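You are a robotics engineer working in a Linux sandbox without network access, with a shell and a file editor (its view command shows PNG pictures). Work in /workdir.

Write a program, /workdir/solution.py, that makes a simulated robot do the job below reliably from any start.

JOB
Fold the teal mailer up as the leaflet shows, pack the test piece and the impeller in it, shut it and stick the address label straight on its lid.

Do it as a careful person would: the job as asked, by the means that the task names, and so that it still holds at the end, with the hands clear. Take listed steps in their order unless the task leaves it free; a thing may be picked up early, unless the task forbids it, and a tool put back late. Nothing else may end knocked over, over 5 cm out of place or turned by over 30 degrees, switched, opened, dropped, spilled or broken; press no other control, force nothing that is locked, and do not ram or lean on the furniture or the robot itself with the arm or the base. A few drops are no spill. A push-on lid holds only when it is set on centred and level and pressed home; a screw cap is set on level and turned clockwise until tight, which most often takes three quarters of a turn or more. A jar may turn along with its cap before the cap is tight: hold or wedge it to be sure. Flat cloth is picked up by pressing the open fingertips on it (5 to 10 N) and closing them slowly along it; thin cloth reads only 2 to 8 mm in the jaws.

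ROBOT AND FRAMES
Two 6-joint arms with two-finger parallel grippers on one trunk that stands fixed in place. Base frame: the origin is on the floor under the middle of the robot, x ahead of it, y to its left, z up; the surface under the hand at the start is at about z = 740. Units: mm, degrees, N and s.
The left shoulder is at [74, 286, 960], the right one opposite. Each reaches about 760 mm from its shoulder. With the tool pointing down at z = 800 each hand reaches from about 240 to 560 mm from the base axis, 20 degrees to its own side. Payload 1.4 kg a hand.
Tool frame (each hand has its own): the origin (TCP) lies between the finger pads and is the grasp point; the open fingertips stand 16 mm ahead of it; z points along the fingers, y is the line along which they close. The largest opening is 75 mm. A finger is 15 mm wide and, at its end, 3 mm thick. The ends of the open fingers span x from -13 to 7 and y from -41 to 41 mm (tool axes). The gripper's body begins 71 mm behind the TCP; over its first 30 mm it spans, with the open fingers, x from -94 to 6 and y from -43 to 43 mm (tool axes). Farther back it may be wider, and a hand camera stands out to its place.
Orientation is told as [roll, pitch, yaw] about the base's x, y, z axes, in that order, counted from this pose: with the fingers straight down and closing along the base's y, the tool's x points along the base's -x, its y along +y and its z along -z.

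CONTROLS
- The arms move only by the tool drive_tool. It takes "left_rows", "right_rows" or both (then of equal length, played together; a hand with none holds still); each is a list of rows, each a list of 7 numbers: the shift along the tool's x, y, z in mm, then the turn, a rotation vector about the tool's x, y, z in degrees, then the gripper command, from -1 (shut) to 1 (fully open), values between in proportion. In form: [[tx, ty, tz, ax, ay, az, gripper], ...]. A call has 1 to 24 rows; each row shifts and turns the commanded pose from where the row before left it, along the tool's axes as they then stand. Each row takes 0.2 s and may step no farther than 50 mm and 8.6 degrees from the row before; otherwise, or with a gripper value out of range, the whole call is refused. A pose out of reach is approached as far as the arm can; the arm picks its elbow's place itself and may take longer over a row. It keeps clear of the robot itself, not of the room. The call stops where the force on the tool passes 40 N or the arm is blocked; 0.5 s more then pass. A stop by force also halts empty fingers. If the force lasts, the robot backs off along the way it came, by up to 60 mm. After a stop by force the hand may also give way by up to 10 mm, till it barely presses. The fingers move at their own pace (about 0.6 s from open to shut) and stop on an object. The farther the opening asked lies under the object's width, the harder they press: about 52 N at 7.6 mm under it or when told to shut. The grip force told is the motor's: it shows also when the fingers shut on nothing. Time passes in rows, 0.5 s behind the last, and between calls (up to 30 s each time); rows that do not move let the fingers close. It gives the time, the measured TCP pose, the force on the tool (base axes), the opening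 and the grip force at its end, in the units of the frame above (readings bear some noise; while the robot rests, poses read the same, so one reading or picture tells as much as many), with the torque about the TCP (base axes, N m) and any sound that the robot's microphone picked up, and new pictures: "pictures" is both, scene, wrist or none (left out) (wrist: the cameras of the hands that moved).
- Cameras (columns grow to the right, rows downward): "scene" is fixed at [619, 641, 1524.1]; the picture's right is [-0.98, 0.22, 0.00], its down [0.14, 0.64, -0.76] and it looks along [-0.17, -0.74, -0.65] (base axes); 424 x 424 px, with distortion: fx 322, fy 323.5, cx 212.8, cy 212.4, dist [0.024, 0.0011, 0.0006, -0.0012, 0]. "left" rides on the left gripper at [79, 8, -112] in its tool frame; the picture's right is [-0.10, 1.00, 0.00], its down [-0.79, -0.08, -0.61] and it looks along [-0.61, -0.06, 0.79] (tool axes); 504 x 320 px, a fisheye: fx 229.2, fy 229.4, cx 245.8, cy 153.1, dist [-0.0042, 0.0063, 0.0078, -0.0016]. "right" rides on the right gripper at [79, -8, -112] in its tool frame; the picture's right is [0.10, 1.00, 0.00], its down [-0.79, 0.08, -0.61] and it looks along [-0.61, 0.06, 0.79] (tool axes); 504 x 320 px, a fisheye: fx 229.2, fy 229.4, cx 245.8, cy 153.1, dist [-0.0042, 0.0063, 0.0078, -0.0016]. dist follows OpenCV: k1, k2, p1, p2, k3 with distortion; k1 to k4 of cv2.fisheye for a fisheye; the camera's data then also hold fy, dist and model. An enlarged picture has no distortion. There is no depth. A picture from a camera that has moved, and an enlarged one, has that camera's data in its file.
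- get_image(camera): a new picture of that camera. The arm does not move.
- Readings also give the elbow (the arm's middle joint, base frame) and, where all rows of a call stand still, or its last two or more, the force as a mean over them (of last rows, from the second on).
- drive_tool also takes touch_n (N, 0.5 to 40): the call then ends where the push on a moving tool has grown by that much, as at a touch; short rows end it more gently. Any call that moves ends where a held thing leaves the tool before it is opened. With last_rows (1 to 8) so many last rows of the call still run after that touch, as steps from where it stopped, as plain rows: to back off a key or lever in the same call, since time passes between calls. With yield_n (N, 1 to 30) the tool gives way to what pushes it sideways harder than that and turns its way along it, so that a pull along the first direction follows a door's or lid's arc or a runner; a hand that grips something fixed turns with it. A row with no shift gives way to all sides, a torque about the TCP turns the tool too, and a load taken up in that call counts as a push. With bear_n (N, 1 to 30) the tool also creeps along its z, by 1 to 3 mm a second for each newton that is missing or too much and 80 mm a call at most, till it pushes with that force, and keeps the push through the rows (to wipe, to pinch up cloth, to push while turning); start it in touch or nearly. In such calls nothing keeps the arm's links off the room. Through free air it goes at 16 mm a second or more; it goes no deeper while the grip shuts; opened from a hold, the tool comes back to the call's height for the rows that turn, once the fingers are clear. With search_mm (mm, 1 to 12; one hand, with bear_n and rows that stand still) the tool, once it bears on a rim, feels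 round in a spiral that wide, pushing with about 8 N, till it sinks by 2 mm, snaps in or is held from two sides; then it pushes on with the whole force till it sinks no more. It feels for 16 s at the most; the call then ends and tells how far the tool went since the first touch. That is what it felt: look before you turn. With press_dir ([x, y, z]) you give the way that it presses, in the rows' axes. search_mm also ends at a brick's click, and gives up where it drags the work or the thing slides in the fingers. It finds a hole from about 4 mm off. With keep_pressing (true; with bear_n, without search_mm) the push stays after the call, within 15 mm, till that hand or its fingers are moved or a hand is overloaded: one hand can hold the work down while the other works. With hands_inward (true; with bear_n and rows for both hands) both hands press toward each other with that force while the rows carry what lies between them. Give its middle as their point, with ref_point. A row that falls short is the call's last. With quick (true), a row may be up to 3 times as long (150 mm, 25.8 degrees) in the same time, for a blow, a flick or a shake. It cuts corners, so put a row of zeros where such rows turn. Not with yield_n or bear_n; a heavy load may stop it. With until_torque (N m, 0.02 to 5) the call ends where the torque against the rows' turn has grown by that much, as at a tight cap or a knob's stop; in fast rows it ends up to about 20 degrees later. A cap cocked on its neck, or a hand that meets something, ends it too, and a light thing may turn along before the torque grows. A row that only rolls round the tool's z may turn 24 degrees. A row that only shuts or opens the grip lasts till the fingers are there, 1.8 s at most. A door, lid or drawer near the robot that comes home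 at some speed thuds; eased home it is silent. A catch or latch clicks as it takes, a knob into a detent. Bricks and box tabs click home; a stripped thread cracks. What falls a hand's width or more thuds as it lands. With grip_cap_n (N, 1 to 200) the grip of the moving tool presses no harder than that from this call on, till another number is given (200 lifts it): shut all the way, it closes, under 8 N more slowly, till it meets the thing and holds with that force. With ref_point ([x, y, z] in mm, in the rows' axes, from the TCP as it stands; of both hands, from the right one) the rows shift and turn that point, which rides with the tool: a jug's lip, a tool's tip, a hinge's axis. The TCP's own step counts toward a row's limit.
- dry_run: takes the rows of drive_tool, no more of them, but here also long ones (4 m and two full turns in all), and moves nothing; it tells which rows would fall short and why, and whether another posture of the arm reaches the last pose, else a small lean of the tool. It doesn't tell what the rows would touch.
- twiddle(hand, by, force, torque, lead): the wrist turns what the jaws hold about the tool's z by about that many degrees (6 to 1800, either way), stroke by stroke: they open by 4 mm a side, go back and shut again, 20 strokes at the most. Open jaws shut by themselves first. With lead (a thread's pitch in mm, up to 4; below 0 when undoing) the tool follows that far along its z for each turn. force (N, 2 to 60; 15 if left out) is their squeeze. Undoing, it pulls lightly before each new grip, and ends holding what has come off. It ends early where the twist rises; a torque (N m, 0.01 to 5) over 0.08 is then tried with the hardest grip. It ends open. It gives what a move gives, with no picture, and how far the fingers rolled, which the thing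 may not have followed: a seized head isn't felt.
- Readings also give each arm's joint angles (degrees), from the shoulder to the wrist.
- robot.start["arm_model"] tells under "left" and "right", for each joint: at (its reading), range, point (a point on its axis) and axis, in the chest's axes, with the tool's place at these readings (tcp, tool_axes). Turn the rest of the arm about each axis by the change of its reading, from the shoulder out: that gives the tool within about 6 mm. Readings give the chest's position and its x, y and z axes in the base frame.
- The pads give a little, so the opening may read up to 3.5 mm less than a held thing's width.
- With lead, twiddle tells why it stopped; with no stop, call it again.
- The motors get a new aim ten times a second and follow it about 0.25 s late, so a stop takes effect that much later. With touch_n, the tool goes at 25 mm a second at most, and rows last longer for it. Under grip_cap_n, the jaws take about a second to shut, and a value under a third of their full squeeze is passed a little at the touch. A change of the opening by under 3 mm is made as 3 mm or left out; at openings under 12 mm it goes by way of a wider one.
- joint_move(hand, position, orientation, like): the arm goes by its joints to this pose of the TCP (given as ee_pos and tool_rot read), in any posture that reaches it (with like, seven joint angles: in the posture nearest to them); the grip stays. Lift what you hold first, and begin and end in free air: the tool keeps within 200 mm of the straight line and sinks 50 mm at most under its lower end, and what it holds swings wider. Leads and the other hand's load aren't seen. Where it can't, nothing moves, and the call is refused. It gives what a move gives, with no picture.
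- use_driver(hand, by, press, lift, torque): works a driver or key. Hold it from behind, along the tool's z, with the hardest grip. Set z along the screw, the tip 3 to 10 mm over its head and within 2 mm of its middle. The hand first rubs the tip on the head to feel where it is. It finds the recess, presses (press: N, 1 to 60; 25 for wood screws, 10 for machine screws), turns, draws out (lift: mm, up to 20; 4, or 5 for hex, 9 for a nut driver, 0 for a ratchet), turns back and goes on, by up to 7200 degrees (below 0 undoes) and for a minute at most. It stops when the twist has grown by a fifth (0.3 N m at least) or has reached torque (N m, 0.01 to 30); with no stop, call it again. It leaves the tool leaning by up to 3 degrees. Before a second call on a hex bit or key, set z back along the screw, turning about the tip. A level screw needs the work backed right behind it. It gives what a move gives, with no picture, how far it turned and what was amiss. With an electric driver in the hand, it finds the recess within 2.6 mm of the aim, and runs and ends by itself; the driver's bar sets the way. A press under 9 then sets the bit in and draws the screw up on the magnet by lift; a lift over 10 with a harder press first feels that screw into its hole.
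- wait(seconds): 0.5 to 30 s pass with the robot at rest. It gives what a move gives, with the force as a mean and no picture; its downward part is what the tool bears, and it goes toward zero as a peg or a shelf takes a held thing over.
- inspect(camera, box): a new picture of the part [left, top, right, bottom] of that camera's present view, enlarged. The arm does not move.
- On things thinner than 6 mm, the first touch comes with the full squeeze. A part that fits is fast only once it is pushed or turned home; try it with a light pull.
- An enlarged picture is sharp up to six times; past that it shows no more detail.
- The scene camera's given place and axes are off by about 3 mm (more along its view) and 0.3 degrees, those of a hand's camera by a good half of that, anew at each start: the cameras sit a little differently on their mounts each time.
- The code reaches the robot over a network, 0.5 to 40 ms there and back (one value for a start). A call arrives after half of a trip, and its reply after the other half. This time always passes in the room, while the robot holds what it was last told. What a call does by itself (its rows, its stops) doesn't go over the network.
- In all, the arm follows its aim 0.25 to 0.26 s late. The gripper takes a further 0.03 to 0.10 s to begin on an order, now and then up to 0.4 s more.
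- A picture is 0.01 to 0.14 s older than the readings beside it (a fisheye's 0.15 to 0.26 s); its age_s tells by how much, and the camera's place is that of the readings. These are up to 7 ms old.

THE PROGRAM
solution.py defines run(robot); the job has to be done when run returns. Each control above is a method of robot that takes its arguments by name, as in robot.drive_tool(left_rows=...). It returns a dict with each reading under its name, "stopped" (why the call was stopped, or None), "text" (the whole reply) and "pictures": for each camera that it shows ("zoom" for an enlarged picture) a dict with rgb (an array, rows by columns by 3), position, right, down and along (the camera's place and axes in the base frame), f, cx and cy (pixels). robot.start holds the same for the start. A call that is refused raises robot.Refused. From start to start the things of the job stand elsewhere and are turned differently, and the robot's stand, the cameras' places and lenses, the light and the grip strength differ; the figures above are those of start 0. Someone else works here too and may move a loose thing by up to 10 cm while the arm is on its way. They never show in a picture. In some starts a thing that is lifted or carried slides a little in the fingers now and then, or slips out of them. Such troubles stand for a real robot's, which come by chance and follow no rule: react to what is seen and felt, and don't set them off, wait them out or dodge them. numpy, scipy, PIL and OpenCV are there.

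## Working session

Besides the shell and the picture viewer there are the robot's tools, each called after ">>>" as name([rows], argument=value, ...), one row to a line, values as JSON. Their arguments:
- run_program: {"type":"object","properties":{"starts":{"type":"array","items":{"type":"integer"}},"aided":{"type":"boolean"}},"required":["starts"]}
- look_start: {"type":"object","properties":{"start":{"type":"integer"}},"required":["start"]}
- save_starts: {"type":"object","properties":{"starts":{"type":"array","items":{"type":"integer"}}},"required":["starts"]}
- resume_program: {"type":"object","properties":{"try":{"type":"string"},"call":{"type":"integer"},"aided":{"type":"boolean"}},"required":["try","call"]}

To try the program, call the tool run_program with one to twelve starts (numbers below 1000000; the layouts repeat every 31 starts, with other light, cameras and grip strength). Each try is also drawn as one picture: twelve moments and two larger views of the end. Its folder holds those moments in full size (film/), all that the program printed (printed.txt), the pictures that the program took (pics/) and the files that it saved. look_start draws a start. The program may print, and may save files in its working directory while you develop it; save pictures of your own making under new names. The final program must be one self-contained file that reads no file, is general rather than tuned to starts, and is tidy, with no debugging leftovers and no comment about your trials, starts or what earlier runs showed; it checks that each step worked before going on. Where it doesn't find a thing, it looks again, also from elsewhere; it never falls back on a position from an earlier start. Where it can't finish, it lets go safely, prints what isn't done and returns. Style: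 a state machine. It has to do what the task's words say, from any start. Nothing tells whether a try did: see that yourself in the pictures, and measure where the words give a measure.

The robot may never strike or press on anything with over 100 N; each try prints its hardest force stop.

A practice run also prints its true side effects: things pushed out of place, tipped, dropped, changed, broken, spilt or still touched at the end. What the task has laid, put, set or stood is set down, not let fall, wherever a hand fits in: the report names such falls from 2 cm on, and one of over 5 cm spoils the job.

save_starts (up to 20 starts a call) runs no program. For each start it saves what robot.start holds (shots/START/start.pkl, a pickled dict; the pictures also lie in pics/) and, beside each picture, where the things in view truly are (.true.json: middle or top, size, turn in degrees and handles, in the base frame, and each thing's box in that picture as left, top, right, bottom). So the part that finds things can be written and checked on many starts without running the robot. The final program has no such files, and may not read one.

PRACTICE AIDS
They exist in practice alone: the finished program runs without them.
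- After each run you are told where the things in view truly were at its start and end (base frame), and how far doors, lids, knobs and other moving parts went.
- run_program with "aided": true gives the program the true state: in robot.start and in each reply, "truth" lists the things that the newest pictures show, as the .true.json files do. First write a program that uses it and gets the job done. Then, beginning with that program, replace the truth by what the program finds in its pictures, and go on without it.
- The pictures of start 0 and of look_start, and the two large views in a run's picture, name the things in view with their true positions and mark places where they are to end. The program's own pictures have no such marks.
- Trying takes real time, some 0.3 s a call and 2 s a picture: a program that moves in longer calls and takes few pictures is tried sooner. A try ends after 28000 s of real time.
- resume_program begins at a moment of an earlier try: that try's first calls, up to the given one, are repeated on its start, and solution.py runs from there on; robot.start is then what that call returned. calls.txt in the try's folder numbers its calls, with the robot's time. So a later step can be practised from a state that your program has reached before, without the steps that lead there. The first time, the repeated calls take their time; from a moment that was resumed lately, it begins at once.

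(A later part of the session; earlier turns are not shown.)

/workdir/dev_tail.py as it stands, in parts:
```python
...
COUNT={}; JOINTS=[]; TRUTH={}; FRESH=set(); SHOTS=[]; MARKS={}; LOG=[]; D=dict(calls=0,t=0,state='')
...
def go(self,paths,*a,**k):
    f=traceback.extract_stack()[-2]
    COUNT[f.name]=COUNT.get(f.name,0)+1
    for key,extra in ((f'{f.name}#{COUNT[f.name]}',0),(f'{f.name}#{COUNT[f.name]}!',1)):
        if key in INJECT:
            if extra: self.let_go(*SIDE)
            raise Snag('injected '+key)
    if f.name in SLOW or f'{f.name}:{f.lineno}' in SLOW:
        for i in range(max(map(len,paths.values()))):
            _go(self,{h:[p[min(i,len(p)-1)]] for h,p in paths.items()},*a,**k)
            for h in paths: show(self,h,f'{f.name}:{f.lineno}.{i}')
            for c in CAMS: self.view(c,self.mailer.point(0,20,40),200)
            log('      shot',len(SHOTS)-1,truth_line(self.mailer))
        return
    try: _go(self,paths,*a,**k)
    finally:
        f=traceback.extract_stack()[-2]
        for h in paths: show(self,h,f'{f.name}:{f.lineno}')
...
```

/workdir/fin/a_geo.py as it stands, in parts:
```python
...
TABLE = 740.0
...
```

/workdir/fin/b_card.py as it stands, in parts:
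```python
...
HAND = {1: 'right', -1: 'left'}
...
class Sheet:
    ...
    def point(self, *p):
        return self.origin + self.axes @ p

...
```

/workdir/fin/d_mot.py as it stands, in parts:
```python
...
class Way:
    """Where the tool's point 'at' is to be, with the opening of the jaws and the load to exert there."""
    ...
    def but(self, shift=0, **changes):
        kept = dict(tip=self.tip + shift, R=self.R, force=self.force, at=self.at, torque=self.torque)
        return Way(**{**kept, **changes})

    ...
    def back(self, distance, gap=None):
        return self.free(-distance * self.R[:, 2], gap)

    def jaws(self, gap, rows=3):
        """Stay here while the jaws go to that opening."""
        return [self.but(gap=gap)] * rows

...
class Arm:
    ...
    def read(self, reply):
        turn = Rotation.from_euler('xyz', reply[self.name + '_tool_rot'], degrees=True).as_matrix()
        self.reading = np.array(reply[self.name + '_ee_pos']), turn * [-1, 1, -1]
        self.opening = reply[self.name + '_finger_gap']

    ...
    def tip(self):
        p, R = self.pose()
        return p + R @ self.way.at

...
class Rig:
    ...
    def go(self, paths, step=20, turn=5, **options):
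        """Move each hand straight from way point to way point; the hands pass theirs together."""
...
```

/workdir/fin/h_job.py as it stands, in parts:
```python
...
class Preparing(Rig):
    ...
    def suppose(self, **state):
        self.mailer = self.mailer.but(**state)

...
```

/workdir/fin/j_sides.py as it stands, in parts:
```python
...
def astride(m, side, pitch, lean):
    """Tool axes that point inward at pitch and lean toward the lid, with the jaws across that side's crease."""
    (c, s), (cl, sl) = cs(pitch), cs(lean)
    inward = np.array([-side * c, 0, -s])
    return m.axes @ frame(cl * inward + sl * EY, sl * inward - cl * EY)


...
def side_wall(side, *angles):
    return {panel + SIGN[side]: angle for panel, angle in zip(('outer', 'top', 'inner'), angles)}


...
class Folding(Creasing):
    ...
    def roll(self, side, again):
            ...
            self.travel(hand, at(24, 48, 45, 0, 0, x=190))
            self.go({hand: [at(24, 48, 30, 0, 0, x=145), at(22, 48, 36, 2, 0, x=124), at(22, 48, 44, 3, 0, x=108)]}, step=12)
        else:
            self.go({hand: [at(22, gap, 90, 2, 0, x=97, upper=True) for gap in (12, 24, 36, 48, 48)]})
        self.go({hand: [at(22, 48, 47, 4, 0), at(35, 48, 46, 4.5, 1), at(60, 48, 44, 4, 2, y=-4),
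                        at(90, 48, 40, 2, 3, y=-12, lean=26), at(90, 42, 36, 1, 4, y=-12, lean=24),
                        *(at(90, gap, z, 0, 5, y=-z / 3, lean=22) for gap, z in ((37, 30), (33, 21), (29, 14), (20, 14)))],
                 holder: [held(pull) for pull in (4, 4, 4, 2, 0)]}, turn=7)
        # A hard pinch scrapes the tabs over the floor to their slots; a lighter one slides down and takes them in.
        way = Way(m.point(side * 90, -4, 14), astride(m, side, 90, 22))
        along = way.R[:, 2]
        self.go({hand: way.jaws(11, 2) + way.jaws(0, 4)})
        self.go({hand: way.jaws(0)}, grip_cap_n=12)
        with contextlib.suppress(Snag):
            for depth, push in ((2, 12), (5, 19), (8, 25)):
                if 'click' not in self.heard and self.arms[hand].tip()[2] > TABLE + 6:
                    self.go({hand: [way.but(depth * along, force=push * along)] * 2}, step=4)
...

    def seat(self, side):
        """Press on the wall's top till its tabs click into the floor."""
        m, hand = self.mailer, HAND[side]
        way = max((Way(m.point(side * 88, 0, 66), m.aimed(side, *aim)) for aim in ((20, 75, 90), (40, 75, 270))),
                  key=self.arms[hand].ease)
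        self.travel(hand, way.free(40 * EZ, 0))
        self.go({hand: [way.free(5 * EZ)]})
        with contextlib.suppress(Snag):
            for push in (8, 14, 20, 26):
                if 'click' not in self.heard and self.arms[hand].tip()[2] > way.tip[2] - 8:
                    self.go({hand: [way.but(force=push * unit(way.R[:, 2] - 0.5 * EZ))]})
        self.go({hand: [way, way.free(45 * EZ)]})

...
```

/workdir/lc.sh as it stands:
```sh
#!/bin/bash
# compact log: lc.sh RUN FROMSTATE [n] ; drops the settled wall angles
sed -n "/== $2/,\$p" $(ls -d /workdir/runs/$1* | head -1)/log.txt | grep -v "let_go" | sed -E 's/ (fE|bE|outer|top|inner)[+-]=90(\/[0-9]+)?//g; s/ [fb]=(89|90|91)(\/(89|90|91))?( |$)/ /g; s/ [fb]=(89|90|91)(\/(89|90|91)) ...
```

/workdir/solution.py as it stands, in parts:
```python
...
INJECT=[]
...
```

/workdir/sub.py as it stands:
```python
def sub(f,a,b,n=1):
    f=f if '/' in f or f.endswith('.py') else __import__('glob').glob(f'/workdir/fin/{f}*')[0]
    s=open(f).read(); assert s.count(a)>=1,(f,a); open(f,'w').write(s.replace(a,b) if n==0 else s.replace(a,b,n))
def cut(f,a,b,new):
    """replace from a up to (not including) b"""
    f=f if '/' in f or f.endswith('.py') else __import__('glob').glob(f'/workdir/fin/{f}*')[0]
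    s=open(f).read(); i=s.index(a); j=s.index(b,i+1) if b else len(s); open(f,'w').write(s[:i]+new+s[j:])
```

```bash
cd /workdir; cat mk.py; cat sub.py; sed -n 120,200p dev_tail.py; python3 mk.py 101_start101:close_side1 slow=roll cams=scene inject=roll#8
```

```text
"""mk.py [final | stop=STATE] [RUN[,RUN]:STATE]"""
import sys,glob,pickle,base64,zlib
src=''.join(open(f).read() for f in sorted(glob.glob('/workdir/fin/[a-y]_*.py')))
inject=[]; stop=None; res=None; slow=[]; cams=['scene']
def build(stop,res): return src+f'\nSTOP={stop!r}\nRESUME={res!r}\nSLOW={slow!r}\nCAMS={cams!r}\nINJECT={inject!r}\n'+open('/workdir/dev_tail.py').read()
if 'final' in sys.argv: out=src
else:
    exec(compile(build(None,None),'solution.py','exec'),{'__name__':'sol'})
    for a in sys.argv[1:]:
        if a.startswith('stop='): stop=a[5:]
        elif a.startswith('slow='): slow=a[5:].split(',')
        elif a.startswith('inject='): inject=a[7:].split(',')
        elif a.startswith('cams='): cams=a[5:].split(',')
        else:
            runs,key=a.split(':'); res=(key.split('>')[-1],[])
            for run in runs.split(','):
                d=sorted(glob.glob(f'/workdir/runs/{run}*'))[0]; blob=pickle.load(open(d+'/marks.pkl','rb'))[key.split('>')[0]]
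                res[1].append(base64.b64encode(zlib.compress(blob)).decode()); print('resume',d.split('/')[-1],'call',pickle.loads(blob)[0])
    out=build(stop,res)
compile(out,'solution.py','exec'); open('/workdir/solution.py','w').write(out); print(len(out.split('\n')),'lines')
def sub(f,a,b,n=1):
    f=f if '/' in f or f.endswith('.py') else __import__('glob').glob(f'/workdir/fin/{f}*')[0]
    s=open(f).read(); assert s.count(a)>=1,(f,a); open(f,'w').write(s.replace(a,b) if n==0 else s.replace(a,b,n))
def cut(f,a,b,new):
    """replace from a up to (not including) b"""
    f=f if '/' in f or f.endswith('.py') else __import__('glob').glob(f'/workdir/fin/{f}*')[0]
    s=open(f).read(); i=s.index(a); j=s.index(b,i+1) if b else len(s); open(f,'w').write(s[:i]+new+s[j:])
for _c in [c for c in list(globals().values()) if isinstance(c,type) and c.__module__==Rig.__module__]: _c.__module__='devsol'; setattr(_m,_c.__name__,_c)
_run=run
def run(robot):
    _note(robot.start)
    try:
        if RESUME:
            key,blobs=RESUME; D['t']=robot.start['time_s']
            here=np.r_[robot.start['left_ee_pos'],robot.start['right_ee_pos']]
            calls,a,d=min((pickle.loads(zlib.decompress(base64.b64decode(b))) for b in blobs),key=lambda x:norm(np.r_[x[2]['arms']['left'].reading[0],x[2]['arms']['right'].reading[0]]-here))
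            job=Job.__new__(Job); job.__dict__.update(d); job.robot=robot; D['calls']=calls
            for a in job.arms.values():
                if not hasattr(a,'step'): a.step=(a.angles(),a.way.wrench(),a.gap)
            if 'packed' not in d: job.packed=set()
            if 'label_home' not in d and 'label' in job.things: job.label_home=job.things['label'].origin
            if 'locked' not in d: job.locked=tuple(s for s in (1,-1) if 'mailer' in job.things and job.mailer['top'+SIGN[s]]==90)
            machine(job,[s for s in STATES if ''.join(map(str,s)).replace(' ','')==key][0])
        else: _run(robot)
    except KeyboardInterrupt: pass
    except Exception: print(" | ".join(l.strip() for l in traceback.format_exc().split("\n") if "^^" not in l)[-420:])
    open('log.txt','w').write('\n'.join(LOG)+'\n'); pickle.dump(JOINTS,open('joints.pkl','wb')); pickle.dump(MARKS,open('marks.pkl','wb')); pickle.dump(SHOTS,open('shots.pkl','wb'))
resume 101_start101 call 290
2301 lines
```

```bash
cd /workdir; python3 - <<'E'
exec(open('sub.py').read())
sub('/workdir/dev_tail.py',"    for key,extra in ((f'{f.name}#","    if f'{f.name}@{COUNT[f.name]}' in INJECT: raise KeyboardInterrupt\n    for key,extra in ((f'{f.name}#")
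E
python3 mk.py 101_start101:close_side1 slow=roll cams=scene inject=roll@8; ls runs | tail -3
```

```text
resume 101_start101 call 290
2302 lines
101_start94
101_start96
101_start98
```

>>> resume_program(try="101_start101", call=290, aided=true)

```text
start 101: the program ran to its end; ended at 626 s after 79 calls; force stops 0; side effects: sp box is still touched; sp box left front ear is still touched; sp box left back ear is still touched; sp box right side is still touched; sp box right inner is still touched; picture: runs/102_start101/film.png
truly, at the start (base frame, mm): teal mailer middle [433.0, 55.0, 741.0], turned -97.0 degrees; test piece middle [575.0, 260.0, 749.0], turned -56.0 degrees; teal mailer inside top [437.0, 54.0, 743.0], turned -97.0 degrees; impeller middle [495.0, 429.0, 749.0], turned -89.0 degrees; address label middle [418.0, -324.0, 815.0], turned -88.0 degrees; teal mailer left front ear middle [360.0, 179.0, 741.0], turned to -0.0 degrees (shut 90.0, open 0.0); teal mailer left wall top middle [452.0, 214.0, 741.0], turned to 0.0 degrees (shut 90.0, open 0.0); teal mailer left outer wall middle [448.0, 179.0, 741.0], turned to -0.0 degrees (shut 90.0, open 0.0); teal mailer left inner wall middle [456.0, 248.0, 741.0], turned to 0.0 degrees (shut 90.0, open 0.0); teal mailer right front ear middle [334.0, -49.0, 741.0], turned to -0.0 degrees (shut 90.0, open 0.0); teal mailer front wall middle [346.0, 65.0, 741.0], turned to 0.0 degrees (shut 90.0, open 0.0); teal mailer right outer wall middle [419.0, -69.0, 741.0], turned to -0.0 degrees (shut 90.0, open 0.0); teal mailer right wall top middle [415.0, -104.0, 741.0], turned to 0.0 degrees (shut 90.0, open 0.0); teal mailer left back ear middle [532.0, 159.0, 741.0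], turned to 0.0 degrees (shut 90.0, open 0.0); teal mailer right inner wall middle [411.0, -138.0, 741.0], turned to 0.0 degrees (shut 90.0, open 0.0); teal mailer back wall middle [521.0, 45.0, 741.0], turned to -0.0 degrees (shut 90.0, open 0.0)
truly, at the end (base frame, mm): teal mailer middle [425.0, 67.0, 741.0], turned -88.0 degrees; test piece middle [603.0, 379.0, 749.0], turned -82.0 degrees; teal mailer inside top [429.0, 67.0, 743.0], turned -88.0 degrees; impeller middle [424.0, 438.0, 749.0], turned -70.0 degrees; address label middle [418.0, -324.0, 815.0], turned -88.0 degrees; teal mailer right front ear middle [397.0, -24.0, 771.0], turned to 89.6 degrees (shut 90.0, open 0.0); teal mailer right outer wall middle [427.0, -27.0, 773.0], turned to 90.0 degrees (shut 90.0, open 0.0); teal mailer right inner wall middle [427.0, -20.0, 775.0], turned to 103.6 degrees (shut 90.0, open 0.0); teal mailer left front ear middle [391.0, 155.0, 771.0], turned to 90.5 degrees (shut 90.0, open 0.0); teal mailer left back ear middle [453.0, 157.0, 771.0], turned to 90.7 degrees (shut 90.0, open 0.0); teal mailer left outer wall middle [421.0, 191.0, 745.0], turned to 6.6 degrees (shut 90.0, open 0.0); teal mailer right back ear middle [458.0, -22.0, 771.0], turned to 89.6 degrees (shut 90.0, open 0.0); teal mailer right wall top middle [427.0, -23.0, 805.0], turned to 76.7 degrees (shut 90.0, open 0.0); teal mailer left wall top middle [420.0, 226.0, 749.0], turned to 1.2 degrees (shut 90.0, open 0.0); teal mailer front wall middle [369.0, 65.0, 773.0], turned to 91.2 degrees (shut 90.0, open 0.0); teal mailer left inner wall middle [418.0, 260.0, 754.0], turned to 1.2 degrees (shut 90.0, open 0.0)
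truly, parts that move: teal mailer left front ear turns from 90 (shut) to 0 (open) degrees: -0 at the start, -0 to 172 on the way, 90.5 at the end; teal mailer left wall top turns from 90 (shut) to 0 (open) degrees: 0 at the start, 0 to 2.8 on the way, 1.2 at the end; teal mailer left outer wall turns from 90 (shut) to 0 (open) degrees: -0 at the start, -0 to 20.1 on the way, 6.6 at the end; teal mailer left inner wall turns from 90 (shut) to 0 (open) degrees: 0 at the start, 0 to 1.3 on the way, 1.2 at the end; teal mailer right front ear turns from 90 (shut) to 0 (open) degrees: -0 at the start, -0 to 168.6 on the way, 89.6 at the end; teal mailer front wall turns from 90 (shut) to 0 (open) degrees: 0 at the start, 0 to 95.2 on the way, 91.2 at the end; teal mailer right outer wall turns from 90 (shut) to 0 (open) degrees: -0 at the start, -0 to 90.6 on the way, 90 at the end; teal mailer right wall top turns from 90 (shut) to 0 (open) degrees: 0 at the start, 0 to 98.6 on the way, 76.7 at the end
```

```bash
cd /workdir; grep -v " l tip" runs/102_start101/log.txt | cut -c1-230 | sed -n 8,70p
```

```text
[303 587s]     roll:1711.0 r tip [92.3 -2.9 93.2] err [-4.7 -2.9  3.2] push [-0.4 -0.  -0.2] gap 11.9
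[304 587s]       shot 4 box 422,66,-89 tilt 1 err 2.0,-1.4,-0.7 f=91/91 b=88 fE+=90/95 bE+=90/97 outer+=89/90 top+=5/6 inner+=4/4 fE-=90/91 bE-=90/91 outer-=0/7
[305 588s]     roll:1711.1 r tip [91.7 -2.8 91. ] err [-5.3 -2.8  1. ] push [ 0.3 -0.2  0.3] gap 24.1
[306 588s]       shot 5 box 422,66,-89 tilt 0 err 2.0,-1.4,-0.7 f=91/91 b=88 fE+=90/95 bE+=90/97 outer+=89/90 top+=5/7 inner+=4/5 fE-=90/91 bE-=90/91 outer-=0/7
[307 589s]     roll:1711.2 r tip [91.3 -2.  92.7] err [-5.7 -2.   2.7] push [ 0.9 -0.8  0. ] gap 36.0
[308 589s]       shot 6 box 422,66,-89 tilt 0 err 2.0,-1.4,-0.7 f=91/91 b=88 fE+=90/95 bE+=90/97 outer+=89/90 top+=5/6 inner+=4/5 fE-=90/91 bE-=90/91 outer-=0/7
[309 590s]     roll:1711.3 r tip [93.2 -1.7 91.8] err [-3.8 -1.7  1.8] push [-1.1  0.4 -0.1] gap 47.9
[310 590s]       shot 7 box 422,66,-89 tilt 0 err 2.0,-1.4,-0.7 f=91/91 b=88 fE+=90/95 bE+=90/97 outer+=89/90 top+=5/6 inner+=4/5 fE-=90/91 bE-=90/91 outer-=0/7
[311 591s]     roll:1711.4 r tip [93.  -1.7 91.9] err [-4.  -1.7  1.9] push [-0.9  0.3 -0.1] gap 47.9
[312 591s]       shot 8 box 422,66,-89 tilt 0 err 2.0,-1.4,-0.7 f=91/91 b=88 fE+=90/95 bE+=90/97 outer+=89/90 top+=5/6 inner+=4/5 fE-=90/91 bE-=90/91 outer-=0/7
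[313 592s]     roll:1712.0 r tip [97.6  4.1 51. ] err [1.6 4.1 4. ] push [-6.1  0.8 -1.8] gap 47.9
[314 592s]       shot 9 box 424,66,-88 tilt 0 err 0.0,-1.4,-1.7 f=91/91 b=88 fE+=90/97 bE+=90/97 outer+=89/91 top+=5/19 inner+=4/12 fE-=90/92 bE-=90/92 outer-=0/7
[315 593s]     roll:1712.1 r tip [97.   5.3 49.6] err [1.  5.3 3.6] push [-5.4  0.  -2. ] gap 47.9
[316 593s]       shot 10 box 425,67,-88 tilt 0 err -1.0,-2.4,-1.7 f=91/91 b=88 fE+=90/97 bE+=90/97 outer+=89/91 top+=5/39 inner+=4/12 fE-=90/92 bE-=90/93 outer-=0/7
[317 595s]     roll:1712.2 r tip [95.9  5.5 50.5] err [-0.1  9.5  6.5] push [-4.9 -0.1 -4. ] gap 48.2
[318 595s]       shot 11 box 425,67,-88 tilt 0 err -1.0,-2.4,-1.7 f=91/91 b=88 fE+=90/97 bE+=90/97 outer+=89/91 top+=5/64 inner+=4/18 fE-=90/92 bE-=90/93 outer-=0/7
[319 596s]     roll:1712.3 r tip [94.   2.7 48.2] err [-2.  14.7  8.2] push [-2.2 -1.6 -3.4] gap 48.2
[320 596s]       shot 12 box 423,67,-88 tilt 0 err 1.0,-2.4,-1.7 f=91/91 b=88 fE+=90/97 bE+=90/97 outer+=89/91 top+=5/84 inner+=4/33 fE-=90/92 bE-=90/92 outer-=0/7
[321 598s]     roll:1712.4 r tip [91.7 -4.7 38. ] err [-4.3  7.3  2. ] push [-0.5 -1.3 -2.9] gap 42.2
[322 598s]       shot 13 box 423,67,-88 tilt 0 err 1.0,-2.4,-1.7 f=91/91 b=88 fE+=90/97 bE+=90/97 outer+=89/91 top+=5/99 inner+=4/31 fE-=90/91 bE-=90/91 outer-=0/7
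[323 599s]     roll:1712.5 r tip [94.  -8.7 24. ] err [-2.   1.3 -6. ] push [ 0.5 -0.8 -2.6] gap 36.6
[324 599s]       shot 14 box 422,67,-88 tilt 0 err 2.0,-2.4,-1.7 f=91/91 b=88/91 fE+=90/96 bE+=90/95 outer+=89/90 top+=5/99 inner+=4/48 fE-=90/91 bE-=90/91 outer-=0/7
[325 600s]     roll:1712.6 r tip [ 93.9 -10.2  14.3] err [-2.1 -3.2 -6.7] push [ 0.5  0.1 -3.3] gap 33.0
[326 600s]       shot 15 box 422,68,-88 tilt 0 err 2.0,-3.4,-1.7 f=91/91 b=88 fE+=90/94 bE+=90/94 outer+=89/90 top+=5/98 inner+=4/57 fE-=90/91 bE-=90/91 outer-=0/7
[327 602s]     roll:1712.7 r tip [ 96.8 -12.4   4.4] err [ 0.8 -7.7 -9.6] push [ 0.6  0.1 -1.6] gap 28.7
[328 602s]       shot 16 box 422,68,-88 tilt 0 err 2.0,-3.4,-1.7 f=91/91 b=88 fE+=90/90 bE+=90/90 outer+=89/89 top+=5/87 inner+=4/78 fE-=90/91 bE-=90/91 outer-=0/7
[329 603s] STOP stopped in row 1 (right hand): the held thing left the tool; the commanded pose is now the
[329 603s]    regain play
[333 607s]     roll:1712.8 r tip [ 95.9 -10.1   4.7] err [-0.1 -5.4 -9.3] push [ 0.5 -0.1 -2.2] gap 19.1
[334 607s]       shot 17 box 424,67,-89 tilt 0 err 0.0,-2.4,-0.7 f=91/91 b=88 fE+=90/90 bE+=90/90 outer+=89/89 top+=5/76 inner+=4/95 fE-=90/90 bE-=90/91 outer-=0/7
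[335 608s] STOP stopped in row 1 (right hand): the held thing left the tool; the commanded pose is now the
[335 608s]    regain play
[340 613s]     roll:1719.0 r tip [89.3 -9.8  6.9] err [-0.7 -5.8 -7.1] push [0.5 0.3 1.5] gap 11.2
[341 613s]       shot 18 box 424,67,-89 tilt 0 err 0.0,-2.4,-0.7 f=91/91 b=88 fE+=90/90 bE+=90/90 outer+=89/90 top+=5/69 inner+=4/109 fE-=90/90 bE-=90/90 outer-=0/7
[342 614s]     roll:1719.1 r tip [89.3 -9.7  6.9] err [-0.7 -5.7 -7.1] push [0.5 0.3 1.7] gap 11.2
[343 614s]       shot 19 box 424,67,-89 tilt 0 err 0.0,-2.4,-0.7 f=91/91 b=88 fE+=90/90 bE+=90/90 outer+=89/90 top+=5/69 inner+=4/109 fE-=90/90 bE-=90/90 outer-=0/7
[344 615s]     roll:1719.2 r tip [90.4 -8.8  8.9] err [ 0.4 -4.8 -5.1] push [0.3 0.3 1.1] gap 8.2
[345 615s]       shot 20 box 424,66,-89 tilt 0 err 0.0,-1.4,-0.7 f=91/91 b=88 fE+=90/90 bE+=90/90 outer+=89/90 top+=5/68 inner+=4/112 fE-=90/91 bE-=90/91 outer-=0/7
[346 616s]     roll:1719.3 r tip [90.5 -8.9  8.9] err [ 0.5 -4.9 -5.1] push [0.2 0.4 1. ] gap 8.2
[347 616s]       shot 21 box 424,66,-89 tilt 0 err 0.0,-1.4,-0.7 f=91/91 b=88 fE+=90/90 bE+=90/90 outer+=89/90 top+=5/68 inner+=4/112 fE-=90/91 bE-=90/91 outer-=0/7
[348 617s]     roll:1719.4 r tip [90.5 -9.1  8.9] err [ 0.5 -5.1 -5.1] push [0.2 0.4 1. ] gap 8.2
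[349 617s]       shot 22 box 424,66,-89 tilt 0 err 0.0,-1.4,-0.7 f=91/91 b=88 fE+=90/90 bE+=90/90 outer+=89/90 top+=5/68 inner+=4/112 fE-=90/91 bE-=90/91 outer-=0/7
[350 618s]     roll:1719.5 r tip [90.6 -9.1  8.9] err [ 0.6 -5.1 -5.1] push [0.2 0.3 1. ] gap 8.2
[351 618s]       shot 23 box 423,66,-89 tilt 0 err 1.0,-1.4,-0.7 f=91/91 b=88 fE+=90/90 bE+=90/90 outer+=89/90 top+=5/68 inner+=4/112 fE-=90/91 bE-=90/91 outer-=0/7
[352 618s]     roll:1720.0 r tip [90.6 -9.2  9. ] err [ 0.6 -5.2 -5. ] push [0.2 0.4 1. ] gap 8.9
[353 618s]       shot 24 box 423,66,-89 tilt 0 err 1.0,-1.4,-0.7 f=91/91 b=88 fE+=90/90 bE+=90/90 outer+=89/90 top+=5/68 inner+=4/112 fE-=90/91 bE-=90/91 outer-=0/7
[354 619s]     roll:1720.1 r tip [90.6 -9.2  9. ] err [ 0.6 -5.2 -5. ] push [0.2 0.4 1. ] gap 8.9
[355 619s]       shot 25 box 423,66,-89 tilt 0 err 1.0,-1.4,-0.7 f=91/91 b=88 fE+=90/90 bE+=90/90 outer+=89/90 top+=5/68 inner+=4/112 fE-=90/91 bE-=90/91 outer-=0/7
[356 620s]     roll:1720.2 r tip [90.6 -9.2  9.1] err [ 0.6 -5.2 -4.9] push [0.2 0.4 1. ] gap 8.9
[357 620s]       shot 26 box 423,66,-89 tilt 0 err 1.0,-1.4,-0.7 f=91/91 b=88 fE+=90/90 bE+=90/90 outer+=89/90 top+=5/68 inner+=4/112 fE-=90/91 bE-=90/91 outer-=0/7
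[358 621s]     roll:1724.0 r tip [89.3 -8.6  8.3] err [-0.7 -5.3 -3.8] push [  0.3   4.9 -11.1] gap 8.9
[359 621s]       shot 27 box 424,66,-89 tilt 0 err 0.0,-1.4,-0.7 f=91/91 b=88 fE+=90/90 bE+=90/90 outer+=89/90 top+=5/69 inner+=4/111 fE-=90/90 bE-=90/90 outer-=0/7
[360 622s]     roll:1724.1 r tip [89.3 -8.6  8.3] err [-0.7 -5.3 -3.8] push [  0.3   4.9 -11.1] gap 8.9
[361 622s]       shot 28 box 424,66,-89 tilt 0 err 0.0,-1.4,-0.7 f=91/91 b=88 fE+=90/90 bE+=90/90 outer+=89/90 top+=5/69 inner+=4/111 fE-=90/90 bE-=90/90 outer-=0/7
[362 623s]     roll:1724.0 r tip [89.1 -8.3  7.6] err [-0.9 -6.1 -1.8] push [  0.3   7.7 -18.5] gap 9.2
[363 623s]       shot 29 box 424,66,-89 tilt 0 err 0.0,-1.4,-0.7 f=91/91 b=88 fE+=90/90 bE+=90/90 outer+=89/90 top+=5/73 inner+=4/107 fE-=90/90 bE-=90/91 outer-=0/7
[364 624s]     roll:1724.1 r tip [89.1 -8.   7.5] err [-0.9 -5.9 -1.9] push [  0.3   7.7 -18.5] gap 8.9
[365 624s]       shot 30 box 424,66,-89 tilt 0 err 0.0,-1.4,-0.7 f=91/91 b=88 fE+=90/90 bE+=90/90 outer+=89/90 top+=5/75 inner+=4/106 fE-=90/90 bE-=90/91 outer-=0/7
[366 626s]     roll:1724.0 r tip [88.8 -5.5  5.1] err [-1.2 -4.5 -1.4] push [  0.2   9.8 -24.4] gap 9.2
[367 626s]       shot 31 box 425,67,-88 tilt 0 err -1.0,-2.4,-1.7 f=91/91 b=88 fE+=90/90 bE+=90/90 outer+=89/90 top+=5/76 inner+=4/104 fE-=90/90 bE-=90/91 outer-=0/7
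[368 626s]     roll:1724.1 r tip [88.8 -5.3  5. ] err [-1.2 -4.3 -1.5] push [  0.2   9.8 -24.4] gap 9.2
[369 626s]       shot 32 box 425,67,-88 tilt 0 err -1.0,-2.4,-1.7 f=91/91 b=88 fE+=90/90 bE+=90/90 outer+=89/90 top+=5/77 inner+=4/104 fE-=90/90 bE-=90/91 outer-=0/7
[369 626s]    end cpu 7 box 425,67,-88 tilt 0 err -1.0,-2.4,-1.7 f=91/91 b=88 fE+=90/90 bE+=90/90 outer+=89/90 top+=5/77 inner+=4/104 fE-=90/90 bE-=90/91 outer-=0/7
```

```bash
cd /workdir; python3 - <<'E'
exec(open('sub.py').read())
cut('j_',"        # A hard pinch scrapes","    def seat(",'''        self.tuck(side)
        self.suppose(**side_wall(side, 90, 80, 100))

    def tuck(self, side):
        """A hard pinch scrapes the tabs over the floor to their slots; a lighter one slides down and takes them in."""
        m, hand, arm = self.mailer, HAND[side], self.arms[HAND[side]]
        for height in (16, 26, 26):
            way = Way(m.point(side * 90, 2 - 0.4 * height, height), astride(m, side, 90, 22))
            along = way.R[:, 2]
            self.go({hand: [way, *way.jaws(11, 2), *way.jaws(0, 4)]}, grip_cap_n=200)
            self.go({hand: way.jaws(0)}, grip_cap_n=12)
            with contextlib.suppress(Snag):
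                for depth, push in ((2, 12), (5, 19), (8, 25), (13, 25), (18, 25)):
                    if 'click' not in self.heard and arm.tip()[2] > TABLE + 6 and arm.push() @ along < 27:
                        self.go({hand: [way.but(depth * along, force=push * along)] * 2}, step=4)
            here = Way(arm.tip(), way.R)
            self.go({hand: [here, *here.jaws(16)]})
            if 'click' in self.heard:
                break
        self.go({hand: [*way.jaws(30, 2), way.back(80)]}, grip_cap_n=200)

''')
E
python3 mk.py 101_start101:close_side1 stop=bring_near; ./lc.sh 101_start93 close_side1 30 | cut -c1-200;  ./lc.sh 101_start93 clasp 30 | cut -c1-200 | head -20
```

```text
resume 101_start101 call 290
2311 lines
== close_side1
fit [77, 78] seen 0.85 box 420,55,-91 err 2.0,0.4,-0.5 b=88/90
reconsider outer+ 0 2914 7154 7128 7471
raise_side:1685 l tip [-92.5 0.4 18.6] err [-4.6 3.4 1.5] push [2.7 1.8 -4.5] gap 9.5
raise_side:1686 r tip [181.8 -1.2 98.6] err [0.3 -1.2 -2.1] push [-0.4 0.5 0.5] gap 0.0
raise_side:1692 r tip [95.3 -4.5 89.2] err [-4.1 -4.5 -0.1] push [-1. 0.5 -0.1] gap 0.0
raise_side:1692 l tip [-86.7 -5.8 14.3] err [3.3 -2.8 0.3] push [1.5 1. -8.3] gap 2.0
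fit [79, 80] seen 0.02 box 345,39,-132 err 77.6,16.1,40.3 b=88/87 outer+=88 top+=5 inner+=4 outer-=0/6
fit [79, 80] seen 0.14 box 345,39,-132 err 11.7,8.5,9.7 b=88/87 outer+=88 top+=5 inner+=4 outer-=0/6
fit [79, 80] seen 0.65 box 345,39,-132 err 1.5,0.8,1.6 b=85/87 outer+=82 top+=5 inner+=4 outer-=0/6
rather [-2886, -2833]
end cpu 6 box 345,39,-132 err 1.5,0.8,1.6 b=85/87 outer+=82 top+=5 inner+=4 outer-=0/6
PRINT Trying to roll the right wall: the side has not come up
machine:2143 l tip [-124.3 -11.9 13.7] err [1.2 -2.1 -0.3] push [-0.4 0.3 -4.1] gap 2.0
== fold_ears1
fit [81, 82] seen 0.60 box 345,38,-132 err 1.3,0.3,0.5 f=88/86 b=89/87 lid=-3/-0 outer+=82 top+=5 inner+=4 outer-=0/6
reconsider outer+ -4261 -3180 43 -269 -124 | back ear+ 1295 817 -379 0 | front ear+ 0 0 0 0
end cpu 3 box 345,38,-132 err 1.3,0.3,0.5 f=88/86 b=89/87 lid=-3/-0 outer-=0/6
== close_side1
fit [83, 84] seen 0.74 box 345,38,-132 err 1.0,-0.5,0.5 f=88/86 b=89/87 lid=-3/-0 outer-=0/6
reconsider outer+ 0 1093 4220 4011 4253
end cpu 2 box 345,38,-132 err 1.0,-0.5,0.5 f=88/86 b=89/87 lid=-3/-0 outer-=0/6
PRINT Trying to roll the right wall: the right hand cannot reach [181. -149. 879.]
== rethink
fit [85, 86, 87] seen 0.52 box 344,39,-131 err 2.3,-1.2,0.3 f=88/50 b=89/87 lid=-3/-0
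fit [85, 86, 87] seen 0.52 box 344,39,-131 err 2.3,-1.2,0.3 f=88/50 b=89/87 lid=-3/-0
fit [85, 86, 87] seen 0.52 box 344,39,-131 err 2.2,-1.2,0.4 f=88/50 b=89/87 lid=-3/-0
fit [85, 86, 87] seen 0.51 box 344,39,-131 err 2.2,-1.1,0.4 f=88/50 b=89/87 lid=-3/-0
fit [85, 86, 87] seen 0.52 box 344,39,-131 err 2.3,-1.2,0.3 f=88/50 b=89/87 lid=-3/-0
reconsider back 24079 21236 16025 9931 385 | front -1625 -1789 -2174 -3165 -1596 194 | outer+ 0 1352 4047 4444 5766 | back ear+ 834 446 195 0 | front 
== clasp
fit [69, 70] seen 0.88 box 419,52,-92 err 1.6,-0.3,0.1 f=85/84 b=77/76 bE+=-32/-23
pull_upright:1646 l tip [-92.3 25.3 42.4] err [-3.3 -1.7 -1.5] push [0.4 -0.1 0.9] gap 2.0
pull_upright:1646 r tip [39.9 -56.1 28.8] err [1.9 0.4 -0.7] push [0.8 -1.6 -7.4] gap 2.0
pull_upright:1648 l tip [-91. 16.7 34.6] err [-2. 0.5 0.7] push [0.1 -5.3 0.1] gap 2.0
pull_upright:1649 l tip [-94.8 -20.2 80.7] err [-5.8 1.2 -0.6] push [0.5 -3.4 5.5] gap 26.2
fit [71, 72] seen 0.85 box 418,53,-92 err 2.6,-1.3,0.3 bE+=-32/-23
clasp:1661 l tip [-91.7 -2.6 14.8] err [-1.7 -0.4 -0.1] push [0.3 0.3 -0. ] gap 29.9
clasp:1662 l tip [-92.2 -2.2 14.5] err [-2.2 0. -0.3] push [0.3 0.1 0.6] gap 3.1
clasp:1664 l tip [-89.4 -2.1 14.8] err [0.6 0.9 0.8] push [0.1 -1.5 -6.1] gap 3.1
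clasp:1665 l tip [-91.5 -1.9 14.5] err [-1.5 1.1 0.5] push [0.3 0.1 -4.7] gap 2.4
clasp:1667 r tip [76.2 -56.2 88. ] err [1.1 0.3 -0.9] push [-0.2 -0. -0.2] gap 30.3
end cpu 4 box 418,53,-92 err 2.6,-1.3,0.3 bE+=-32
== fold_ears1
fit [73, 74] seen 0.86 box 418,53,-92 err 3.4,0.6,0.3 bE+=-25
reconsider outer+ 0 2756 6254 5705 6849 | back ear+ 101 675 1307 1457 | front ear+ 46 -17 -17 -17
fold_ear:1617 r tip [46.6 51.2 31.8] err [-3.2 10.5 10.2] push [0.2 0.8 0.6] gap 0.0
fold_ear:1619 r tip [99.6 -5.9 101.5] err [-0.4 -1.4 -0.5] push [0.2 -0. 0.2] gap 0.0
fold_ear:1617 r tip [52.8 -46.4 21.1] err [-0.7 -12.9 -0.7] push [-1.3 -1.4 -0.8] gap 0.0
fold_ear:1619 r tip [137.3 -23. 85.8] err [3. -0.8 -2.1] push [-0.8 -0.1 -0.4] gap 0.0
```

>>> resume_program(try="101_start101", call=290, aided=true)

```text
start 101: the program ran to its end; ended at 2037 s after 794 calls; force stops 2, the hardest at 40 N; side effects: none; picture: runs/103_start101/film.png
truly, at the start (base frame, mm): teal mailer middle [433.0, 55.0, 741.0], turned -97.0 degrees; test piece middle [575.0, 260.0, 749.0], turned -56.0 degrees; teal mailer inside top [437.0, 54.0, 743.0], turned -97.0 degrees; impeller middle [495.0, 429.0, 749.0], turned -89.0 degrees; address label middle [418.0, -324.0, 815.0], turned -88.0 degrees; teal mailer left front ear middle [360.0, 179.0, 741.0], turned to -0.0 degrees (shut 90.0, open 0.0); teal mailer left wall top middle [452.0, 214.0, 741.0], turned to 0.0 degrees (shut 90.0, open 0.0); teal mailer left outer wall middle [448.0, 179.0, 741.0], turned to -0.0 degrees (shut 90.0, open 0.0); teal mailer left inner wall middle [456.0, 248.0, 741.0], turned to 0.0 degrees (shut 90.0, open 0.0); teal mailer right front ear middle [334.0, -49.0, 741.0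], turned to -0.0 degrees (shut 90.0, open 0.0); teal mailer front wall middle [346.0, 65.0, 741.0], turned to 0.0 degrees (shut 90.0, open 0.0); teal mailer right outer wall middle [419.0, -69.0, 741.0], turned to -0.0 degrees (shut 90.0, open 0.0); teal mailer right wall top middle [415.0, -104.0, 741.0], turned to 0.0 degrees (shut 90.0, open 0.0); teal mailer left back ear middle [532.0, 159.0, 741.0], turned to 0.0 degrees (shut 90.0, open 0.0); teal mailer right inner wall middle [411.0, -138.0, 741.0], turned to 0.0 degrees (shut 90.0, open 0.0); teal mailer back wall middle [521.0, 45.0, 741.0], turned to -0.0 degrees (shut 90.0, open 0.0)
truly, at the end (base frame, mm): teal mailer middle [442.0, 91.0, 741.0], turned -79.0 degrees; test piece middle [603.0, 379.0, 749.0], turned -82.0 degrees; teal mailer inside top [446.0, 92.0, 743.0], turned -79.0 degrees; impeller middle [424.0, 438.0, 749.0], turned -70.0 degrees; address label middle [418.0, -324.0, 815.0], turned -88.0 degrees; label feeder middle [456.0, -323.0, 777.0], turned -88.0 degrees; teal mailer left inner wall middle [406.0, 282.0, 751.0], turned to 0.2 degrees (shut 90.0, open 0.0); teal mailer left wall top middle [412.0, 248.0, 747.0], turned to 0.2 degrees (shut 90.0, open 0.0); teal mailer right wall top middle [466.0, -39.0, 794.0], turned to 37.9 degrees (shut 90.0, open 0.0); teal mailer right front ear middle [404.0, -7.0, 781.0], turned to 89.2 degrees (shut 90.0, open 0.0)
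truly, parts that move: teal mailer left front ear turns from 90 (shut) to 0 (open) degrees: -0 at the start, -0 to 94.4 on the way, 89.7 at the end; teal mailer left wall top turns from 90 (shut) to 0 (open) degrees: 0 at the start, 0 to 2.6 on the way, 0.2 at the end; teal mailer left outer wall turns from 90 (shut) to 0 (open) degrees: -0 at the start, -0 to 19.5 on the way, 5.1 at the end; teal mailer left inner wall turns from 90 (shut) to 0 (open) degrees: 0 at the start, 0 to 1.3 on the way, 0.2 at the end; teal mailer right front ear turns from 90 (shut) to 0 (open) degrees: -0 at the start, -0 to 95 on the way, 89.2 at the end; teal mailer front wall turns from 90 (shut) to 0 (open) degrees: 0 at the start, 0 to 91.3 on the way, 51.7 at the end; teal mailer right outer wall turns from 90 (shut) to 0 (open) degrees: -0 at the start, -0 to 90.5 on the way, 51.5 at the end; teal mailer right wall top turns from 90 (shut) to 0 (open) degrees: 0 at the start, 0 to 72.5 on the way, 37.9 at the end
Trying to roll the right wall: the right wall does not click home
Trying to roll the right wall: the right wall does not click home
Trying to roll the right wall: the right wall does not click home
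Trying to roll the right wall: the right wall does not click home
Trying to roll the right wall: the right wall does not click home
Trying to roll the right wall: the right wall does not click home
Not done: roll the right wall, hold the right wall, roll the left wall, bring the mailer near, pack the test piece, pack the impeller, turn the wings in, turn the flap in, shut the lid, turn the mailer, peel the label off, bring the label over the lid, lay the label on the lid, press the label on straight
```

```bash
cd /workdir; grep -v " l tip" runs/103_start101/log.txt | cut -c1-170 | sed -n 5,75p
```

```text
[298 583s]     raise_side:1692 r tip [95.7 -0.7 90.1] err [-3.6 -0.7  0.7] push [-0.3 -0.3  0.6] gap 0.0
[301 584s]    fit [2, 3] seen 0.66 box 422,66,-90 tilt 0 err 2.2,-1.6,0.2 f=91/91 b=89/91 fE+=90/95 bE+=90/97 outer+=89/89 top+=5/5 inner+=4/4 fE-=90/91 bE-=90/91 outer-=
[301 584s]    rather [18579, 8178]
[302 586s]     roll:1711 r tip [92.7 -1.8 91.8] err [-4.3 -1.8  1.8] push [-0.4 -0.   0.1] gap 47.9
[303 591s]     roll:1712 r tip [ 94.7 -11.8   4.1] err [-1.3 -7.1 -9.9] push [ 0.9 -0.3 -1.3] gap 20.5
[304 593s]     tuck:1725 r tip [89.3 -9.9  6.2] err [-0.7 -5.5 -9.8] push [ 0.7 -0.3  3.2] gap 8.2
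[305 594s]     tuck:1726 r tip [89.3 -9.9  6.3] err [-0.7 -5.5 -9.7] push [ 0.7 -0.3  3.1] gap 8.9
[306 595s]     tuck:1730 r tip [88.8 -9.5  7. ] err [-1.2 -5.9 -7.1] push [ 0.6  4.3 -9.2] gap 8.9
[307 597s]     tuck:1730 r tip [88.1 -7.1  4.8] err [-1.9 -4.6 -6.5] push [  0.4   7.  -16.8] gap 9.2
[308 599s]     tuck:1732 r tip [86.  -8.2  4.3] err [-2.  -1.1 -0.5] push [ 0.1  0.5 -0.8] gap 16.2
[309 602s]     tuck:1725 r tip [ 90.3 -11.3  20.3] err [ 0.3 -2.9 -5.7] push [0.1 0.1 1. ] gap 8.6
[310 603s]     tuck:1726 r tip [ 90.1 -11.5  20.4] err [ 0.1 -3.1 -5.6] push [0.1 0.1 0.9] gap 8.9
[311 604s]     tuck:1730 r tip [ 89.3 -11.   20.5] err [-0.7 -3.4 -3.7] push [  0.1   4.7 -11.1] gap 8.9
[312 605s]     tuck:1730 r tip [88.6 -9.9 19. ] err [-1.4 -3.4 -2.4] push [ -0.1   7.7 -19.3] gap 8.9
[313 606s]     tuck:1730 r tip [88.3  0.2  5.6] err [ -1.7   5.6 -13. ] push [  0.7   7.3 -18.9] gap 9.2
[314 609s]     tuck:1732 r tip [87.2  0.   5.1] err [-1.1 -0.2 -0.4] push [-0.  -0.  -0.1] gap 16.2
[315 611s]     tuck:1725 r tip [ 90.8 -11.8  18.8] err [ 0.8 -3.4 -7.2] push [ 0.2 -0.3  2. ] gap 8.2
[316 612s]     tuck:1726 r tip [ 90.9 -11.9  18.8] err [ 0.9 -3.5 -7.2] push [ 0.2 -0.3  1.9] gap 8.9
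[317 614s]     tuck:1730 r tip [ 91.1 -11.2  18.3] err [ 1.1 -3.5 -5.8] push [ 0.3  4.1 -9.4] gap 8.9
[318 615s]     tuck:1730 r tip [ 89.8 -11.2  18.4] err [-0.2 -4.6 -3. ] push [  0.4   7.2 -17.3] gap 8.9
[319 616s]     tuck:1730 r tip [88.6  0.3  5.6] err [ -1.4   5.7 -13. ] push [  0.8   7.1 -18.4] gap 9.6
[320 618s]     tuck:1732 r tip [86.  -1.   5.4] err [-2.6 -1.3 -0.2] push [ 0.   0.6 -1.2] gap 16.5
[321 620s]     tuck:1735 r tip [ 89.8 -36.9  99.5] err [-0.2  1.5 -0.7] push [-0.1 -0.  -0.3] gap 30.4
[325 624s]    fit [4, 5] seen 0.69 box 423,67,-88 tilt 0 err 1.0,-0.2,0.1 f=91/91 b=89/91 fE+=90 bE+=90 outer+=90 top+=80/38 inner+=100/70 fE-=90/90 bE-=90/90 outer-=0/6
[325 624s]    rather [-1214]
[328 634s]     roll:1709 r tip [102.8  -0.6  46.2] err [-5.2 -0.6  2.2] push [-1.4  0.2  1.2] gap 47.9
[329 639s]     roll:1712 r tip [ 95.8 -16.1   4.1] err [ -0.2 -11.4  -9.9] push [ 0.7  0.7 -2.6] gap 18.2
[330 641s]     tuck:1725 r tip [ 89.9 -11.2   8. ] err [-0.1 -6.8 -8. ] push [0.4 0.3 1.9] gap 8.2
[331 642s]     tuck:1726 r tip [ 89.9 -11.2   8.1] err [-0.1 -6.8 -7.9] push [0.4 0.3 1.9] gap 8.9
[332 644s]     tuck:1730 r tip [89.6 -9.2  8.9] err [-0.4 -5.6 -5.3] push [  0.3   4.6 -10.3] gap 8.9
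[333 645s]     tuck:1730 r tip [89.  -8.5  8.2] err [-1.  -6.  -3.1] push [  0.2   7.5 -18.1] gap 8.9
[334 646s] STOP stopped in row 3 (right hand): the force on the tool passed its limit at 40 N (the reading
[334 646s]    regain play
[337 649s]    stopped at {'left': array([ 24.9,  29.6, 120.5,   7.6, 102.6,  24.4]), 'right': array([ 38.5,  46.3,  91.2,  27.6, 101.8,  36.2])}
[337 649s]     tuck:1730 r tip [ 91.  -10.6  19.5] err [0. 0. 0.] push [0. 0. 0.] gap 8.9
[338 650s]     tuck:1732 r tip [ 90.3 -12.2  16.4] err [-0.6 -1.6 -3.1] push [ 0.3 -0.2  1.2] gap 16.2
[339 652s]     tuck:1725 r tip [ 92.8 -12.7  19.6] err [ 2.8 -4.3 -6.4] push [ 0.1 -0.4  2.1] gap 8.2
[340 654s]     tuck:1726 r tip [ 93.5 -13.2  20.7] err [ 3.5 -4.8 -5.3] push [-0.2  0.   1.2] gap 8.9
[341 655s]     tuck:1730 r tip [91.6 -9.1 17.8] err [ 1.6 -1.4 -6.3] push [ 0.3  3.7 -9.1] gap 8.9
[342 656s]     tuck:1730 r tip [90.2 -8.2 16.9] err [ 0.2 -1.7 -4.5] push [  0.2   6.9 -17.4] gap 8.9
[343 657s]     tuck:1730 r tip [89.7  1.6  5.5] err [ -0.3   7.  -13.1] push [  0.6   7.1 -18.7] gap 9.2
[344 660s]     tuck:1732 r tip [88.4  0.8  5.7] err [-1.3 -0.8  0.2] push [ 0.   0.1 -0.4] gap 16.2
[345 662s]     tuck:1725 r tip [93.7 -9.9 18.5] err [ 3.7 -1.5 -7.5] push [-0.1 -0.9  2.7] gap 8.2
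[346 664s]     tuck:1726 r tip [93.8 -9.9 18.4] err [ 3.8 -1.5 -7.6] push [-0.1 -0.9  2.8] gap 8.9
[347 665s]     tuck:1730 r tip [92.6 -6.6 15.8] err [ 2.6  1.  -8.4] push [ 0.3  3.1 -7.9] gap 8.9
[348 666s]     tuck:1730 r tip [91.4 -5.9 15.9] err [ 1.4  0.6 -5.5] push [  0.3   6.1 -15.6] gap 8.9
[349 667s]     tuck:1730 r tip [89.7  5.2  6.1] err [ -0.3  10.6 -12.5] push [  0.5   6.8 -18.4] gap 9.6
[350 668s]     tuck:1730 r tip [89.1  4.8  5.2] err [-0.9  8.3 -8.7] push [  0.4   7.5 -19.9] gap 9.6
[351 670s]     tuck:1732 r tip [88.3  4.3  5.7] err [-0.8 -0.5  0.5] push [-0.  -0.1 -0.2] gap 16.2
[352 672s]     tuck:1735 r tip [ 92.1 -39.5  95.1] err [ 2.1 -1.1 -5. ] push [ 0.1 -0.7  2.3] gap 30.4
[356 676s]    fit [6, 7] seen 0.67 box 423,65,-87 tilt 1 err 1.4,1.9,0.0 f=91/91 b=89/90 fE+=90 bE+=90 outer+=90 top+=80 inner+=100/71 fE-=90/90 bE-=90/90 outer-=0/6
[356 676s]    rather [-1218]
[359 686s]     roll:1709 r tip [105.   -3.1  42.4] err [-3.  -3.1 -1.6] push [-1.8 -0.1  0.2] gap 47.9
[360 691s]     roll:1712 r tip [ 95.6 -15.6   4.1] err [ -0.4 -10.9  -9.9] push [ 0.7  0.4 -2.1] gap 19.8
[361 693s]     tuck:1725 r tip [ 91.5 -11.5   7.5] err [ 1.5 -7.1 -8.5] push [ 0.6 -0.3  3.6] gap 8.2
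[362 694s]     tuck:1726 r tip [ 91.5 -11.5   7.6] err [ 1.5 -7.1 -8.4] push [ 0.6 -0.3  3.5] gap 8.9
[363 696s]     tuck:1730 r tip [ 90.5 -10.9   8.3] err [ 0.5 -7.2 -5.8] push [ 0.5  4.5 -9.5] gap 8.9
[364 697s]     tuck:1730 r tip [90.2 -9.4  7. ] err [ 0.2 -6.9 -4.4] push [  0.3   7.3 -17.4] gap 8.9
[365 698s]     tuck:1730 r tip [89.7 -6.6  4.9] err [-0.3 -5.2 -3.7] push [  0.2   9.6 -23.8] gap 8.9
[366 700s]     tuck:1732 r tip [88.9 -8.5  4.2] err [-0.8 -1.9 -0.8] push [ 0.3 -0.   0.8] gap 15.8
[367 708s]     tuck:1725 r tip [ 92.3 -10.6  21.2] err [ 2.3 -2.2 -4.8] push [-0.2 -0.   0.9] gap 8.2
[368 709s]     tuck:1726 r tip [ 91.8 -11.   21.2] err [ 1.8 -2.6 -4.8] push [-0.1  0.   0.8] gap 8.9
[369 710s]     tuck:1730 r tip [91.5 -9.9 21.4] err [ 1.5 -2.2 -2.7] push [ -0.2   4.9 -12. ] gap 8.9
[370 711s]     tuck:1730 r tip [90.9 -9.4 18.9] err [ 0.9 -2.9 -2.5] push [ -0.1   7.4 -18.6] gap 8.9
[371 712s]     tuck:1730 r tip [89.8  1.3  5.5] err [ -0.2   6.7 -13.1] push [  0.5   7.2 -19. ] gap 9.2
[372 720s]     tuck:1732 r tip [87.   1.   5.9] err [-2.7 -0.4  0.3] push [-0.1  0.5 -1.3] gap 16.5
[373 722s]     tuck:1725 r tip [ 91.5 -12.6  19.2] err [ 1.5 -4.2 -6.8] push [ 0.5 -0.8  3.3] gap 8.2
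[374 723s]     tuck:1726 r tip [ 91.4 -12.7  19.3] err [ 1.4 -4.3 -6.7] push [ 0.4 -0.7  3.1] gap 8.2
[375 724s]     tuck:1730 r tip [ 91.6 -12.2  19.4] err [ 1.6 -4.5 -4.8] push [ 0.4  4.  -9.1] gap 8.2
[376 725s]     tuck:1730 r tip [90.4 -9.9 19.9] err [ 0.4 -3.4 -1.5] push [  0.    7.2 -18. ] gap 8.2
[377 727s]     tuck:1730 r tip [88.8 -8.1 20.5] err [-1.2 -2.7  1.9] push [ -0.2  10.2 -26.1] gap 8.2
```

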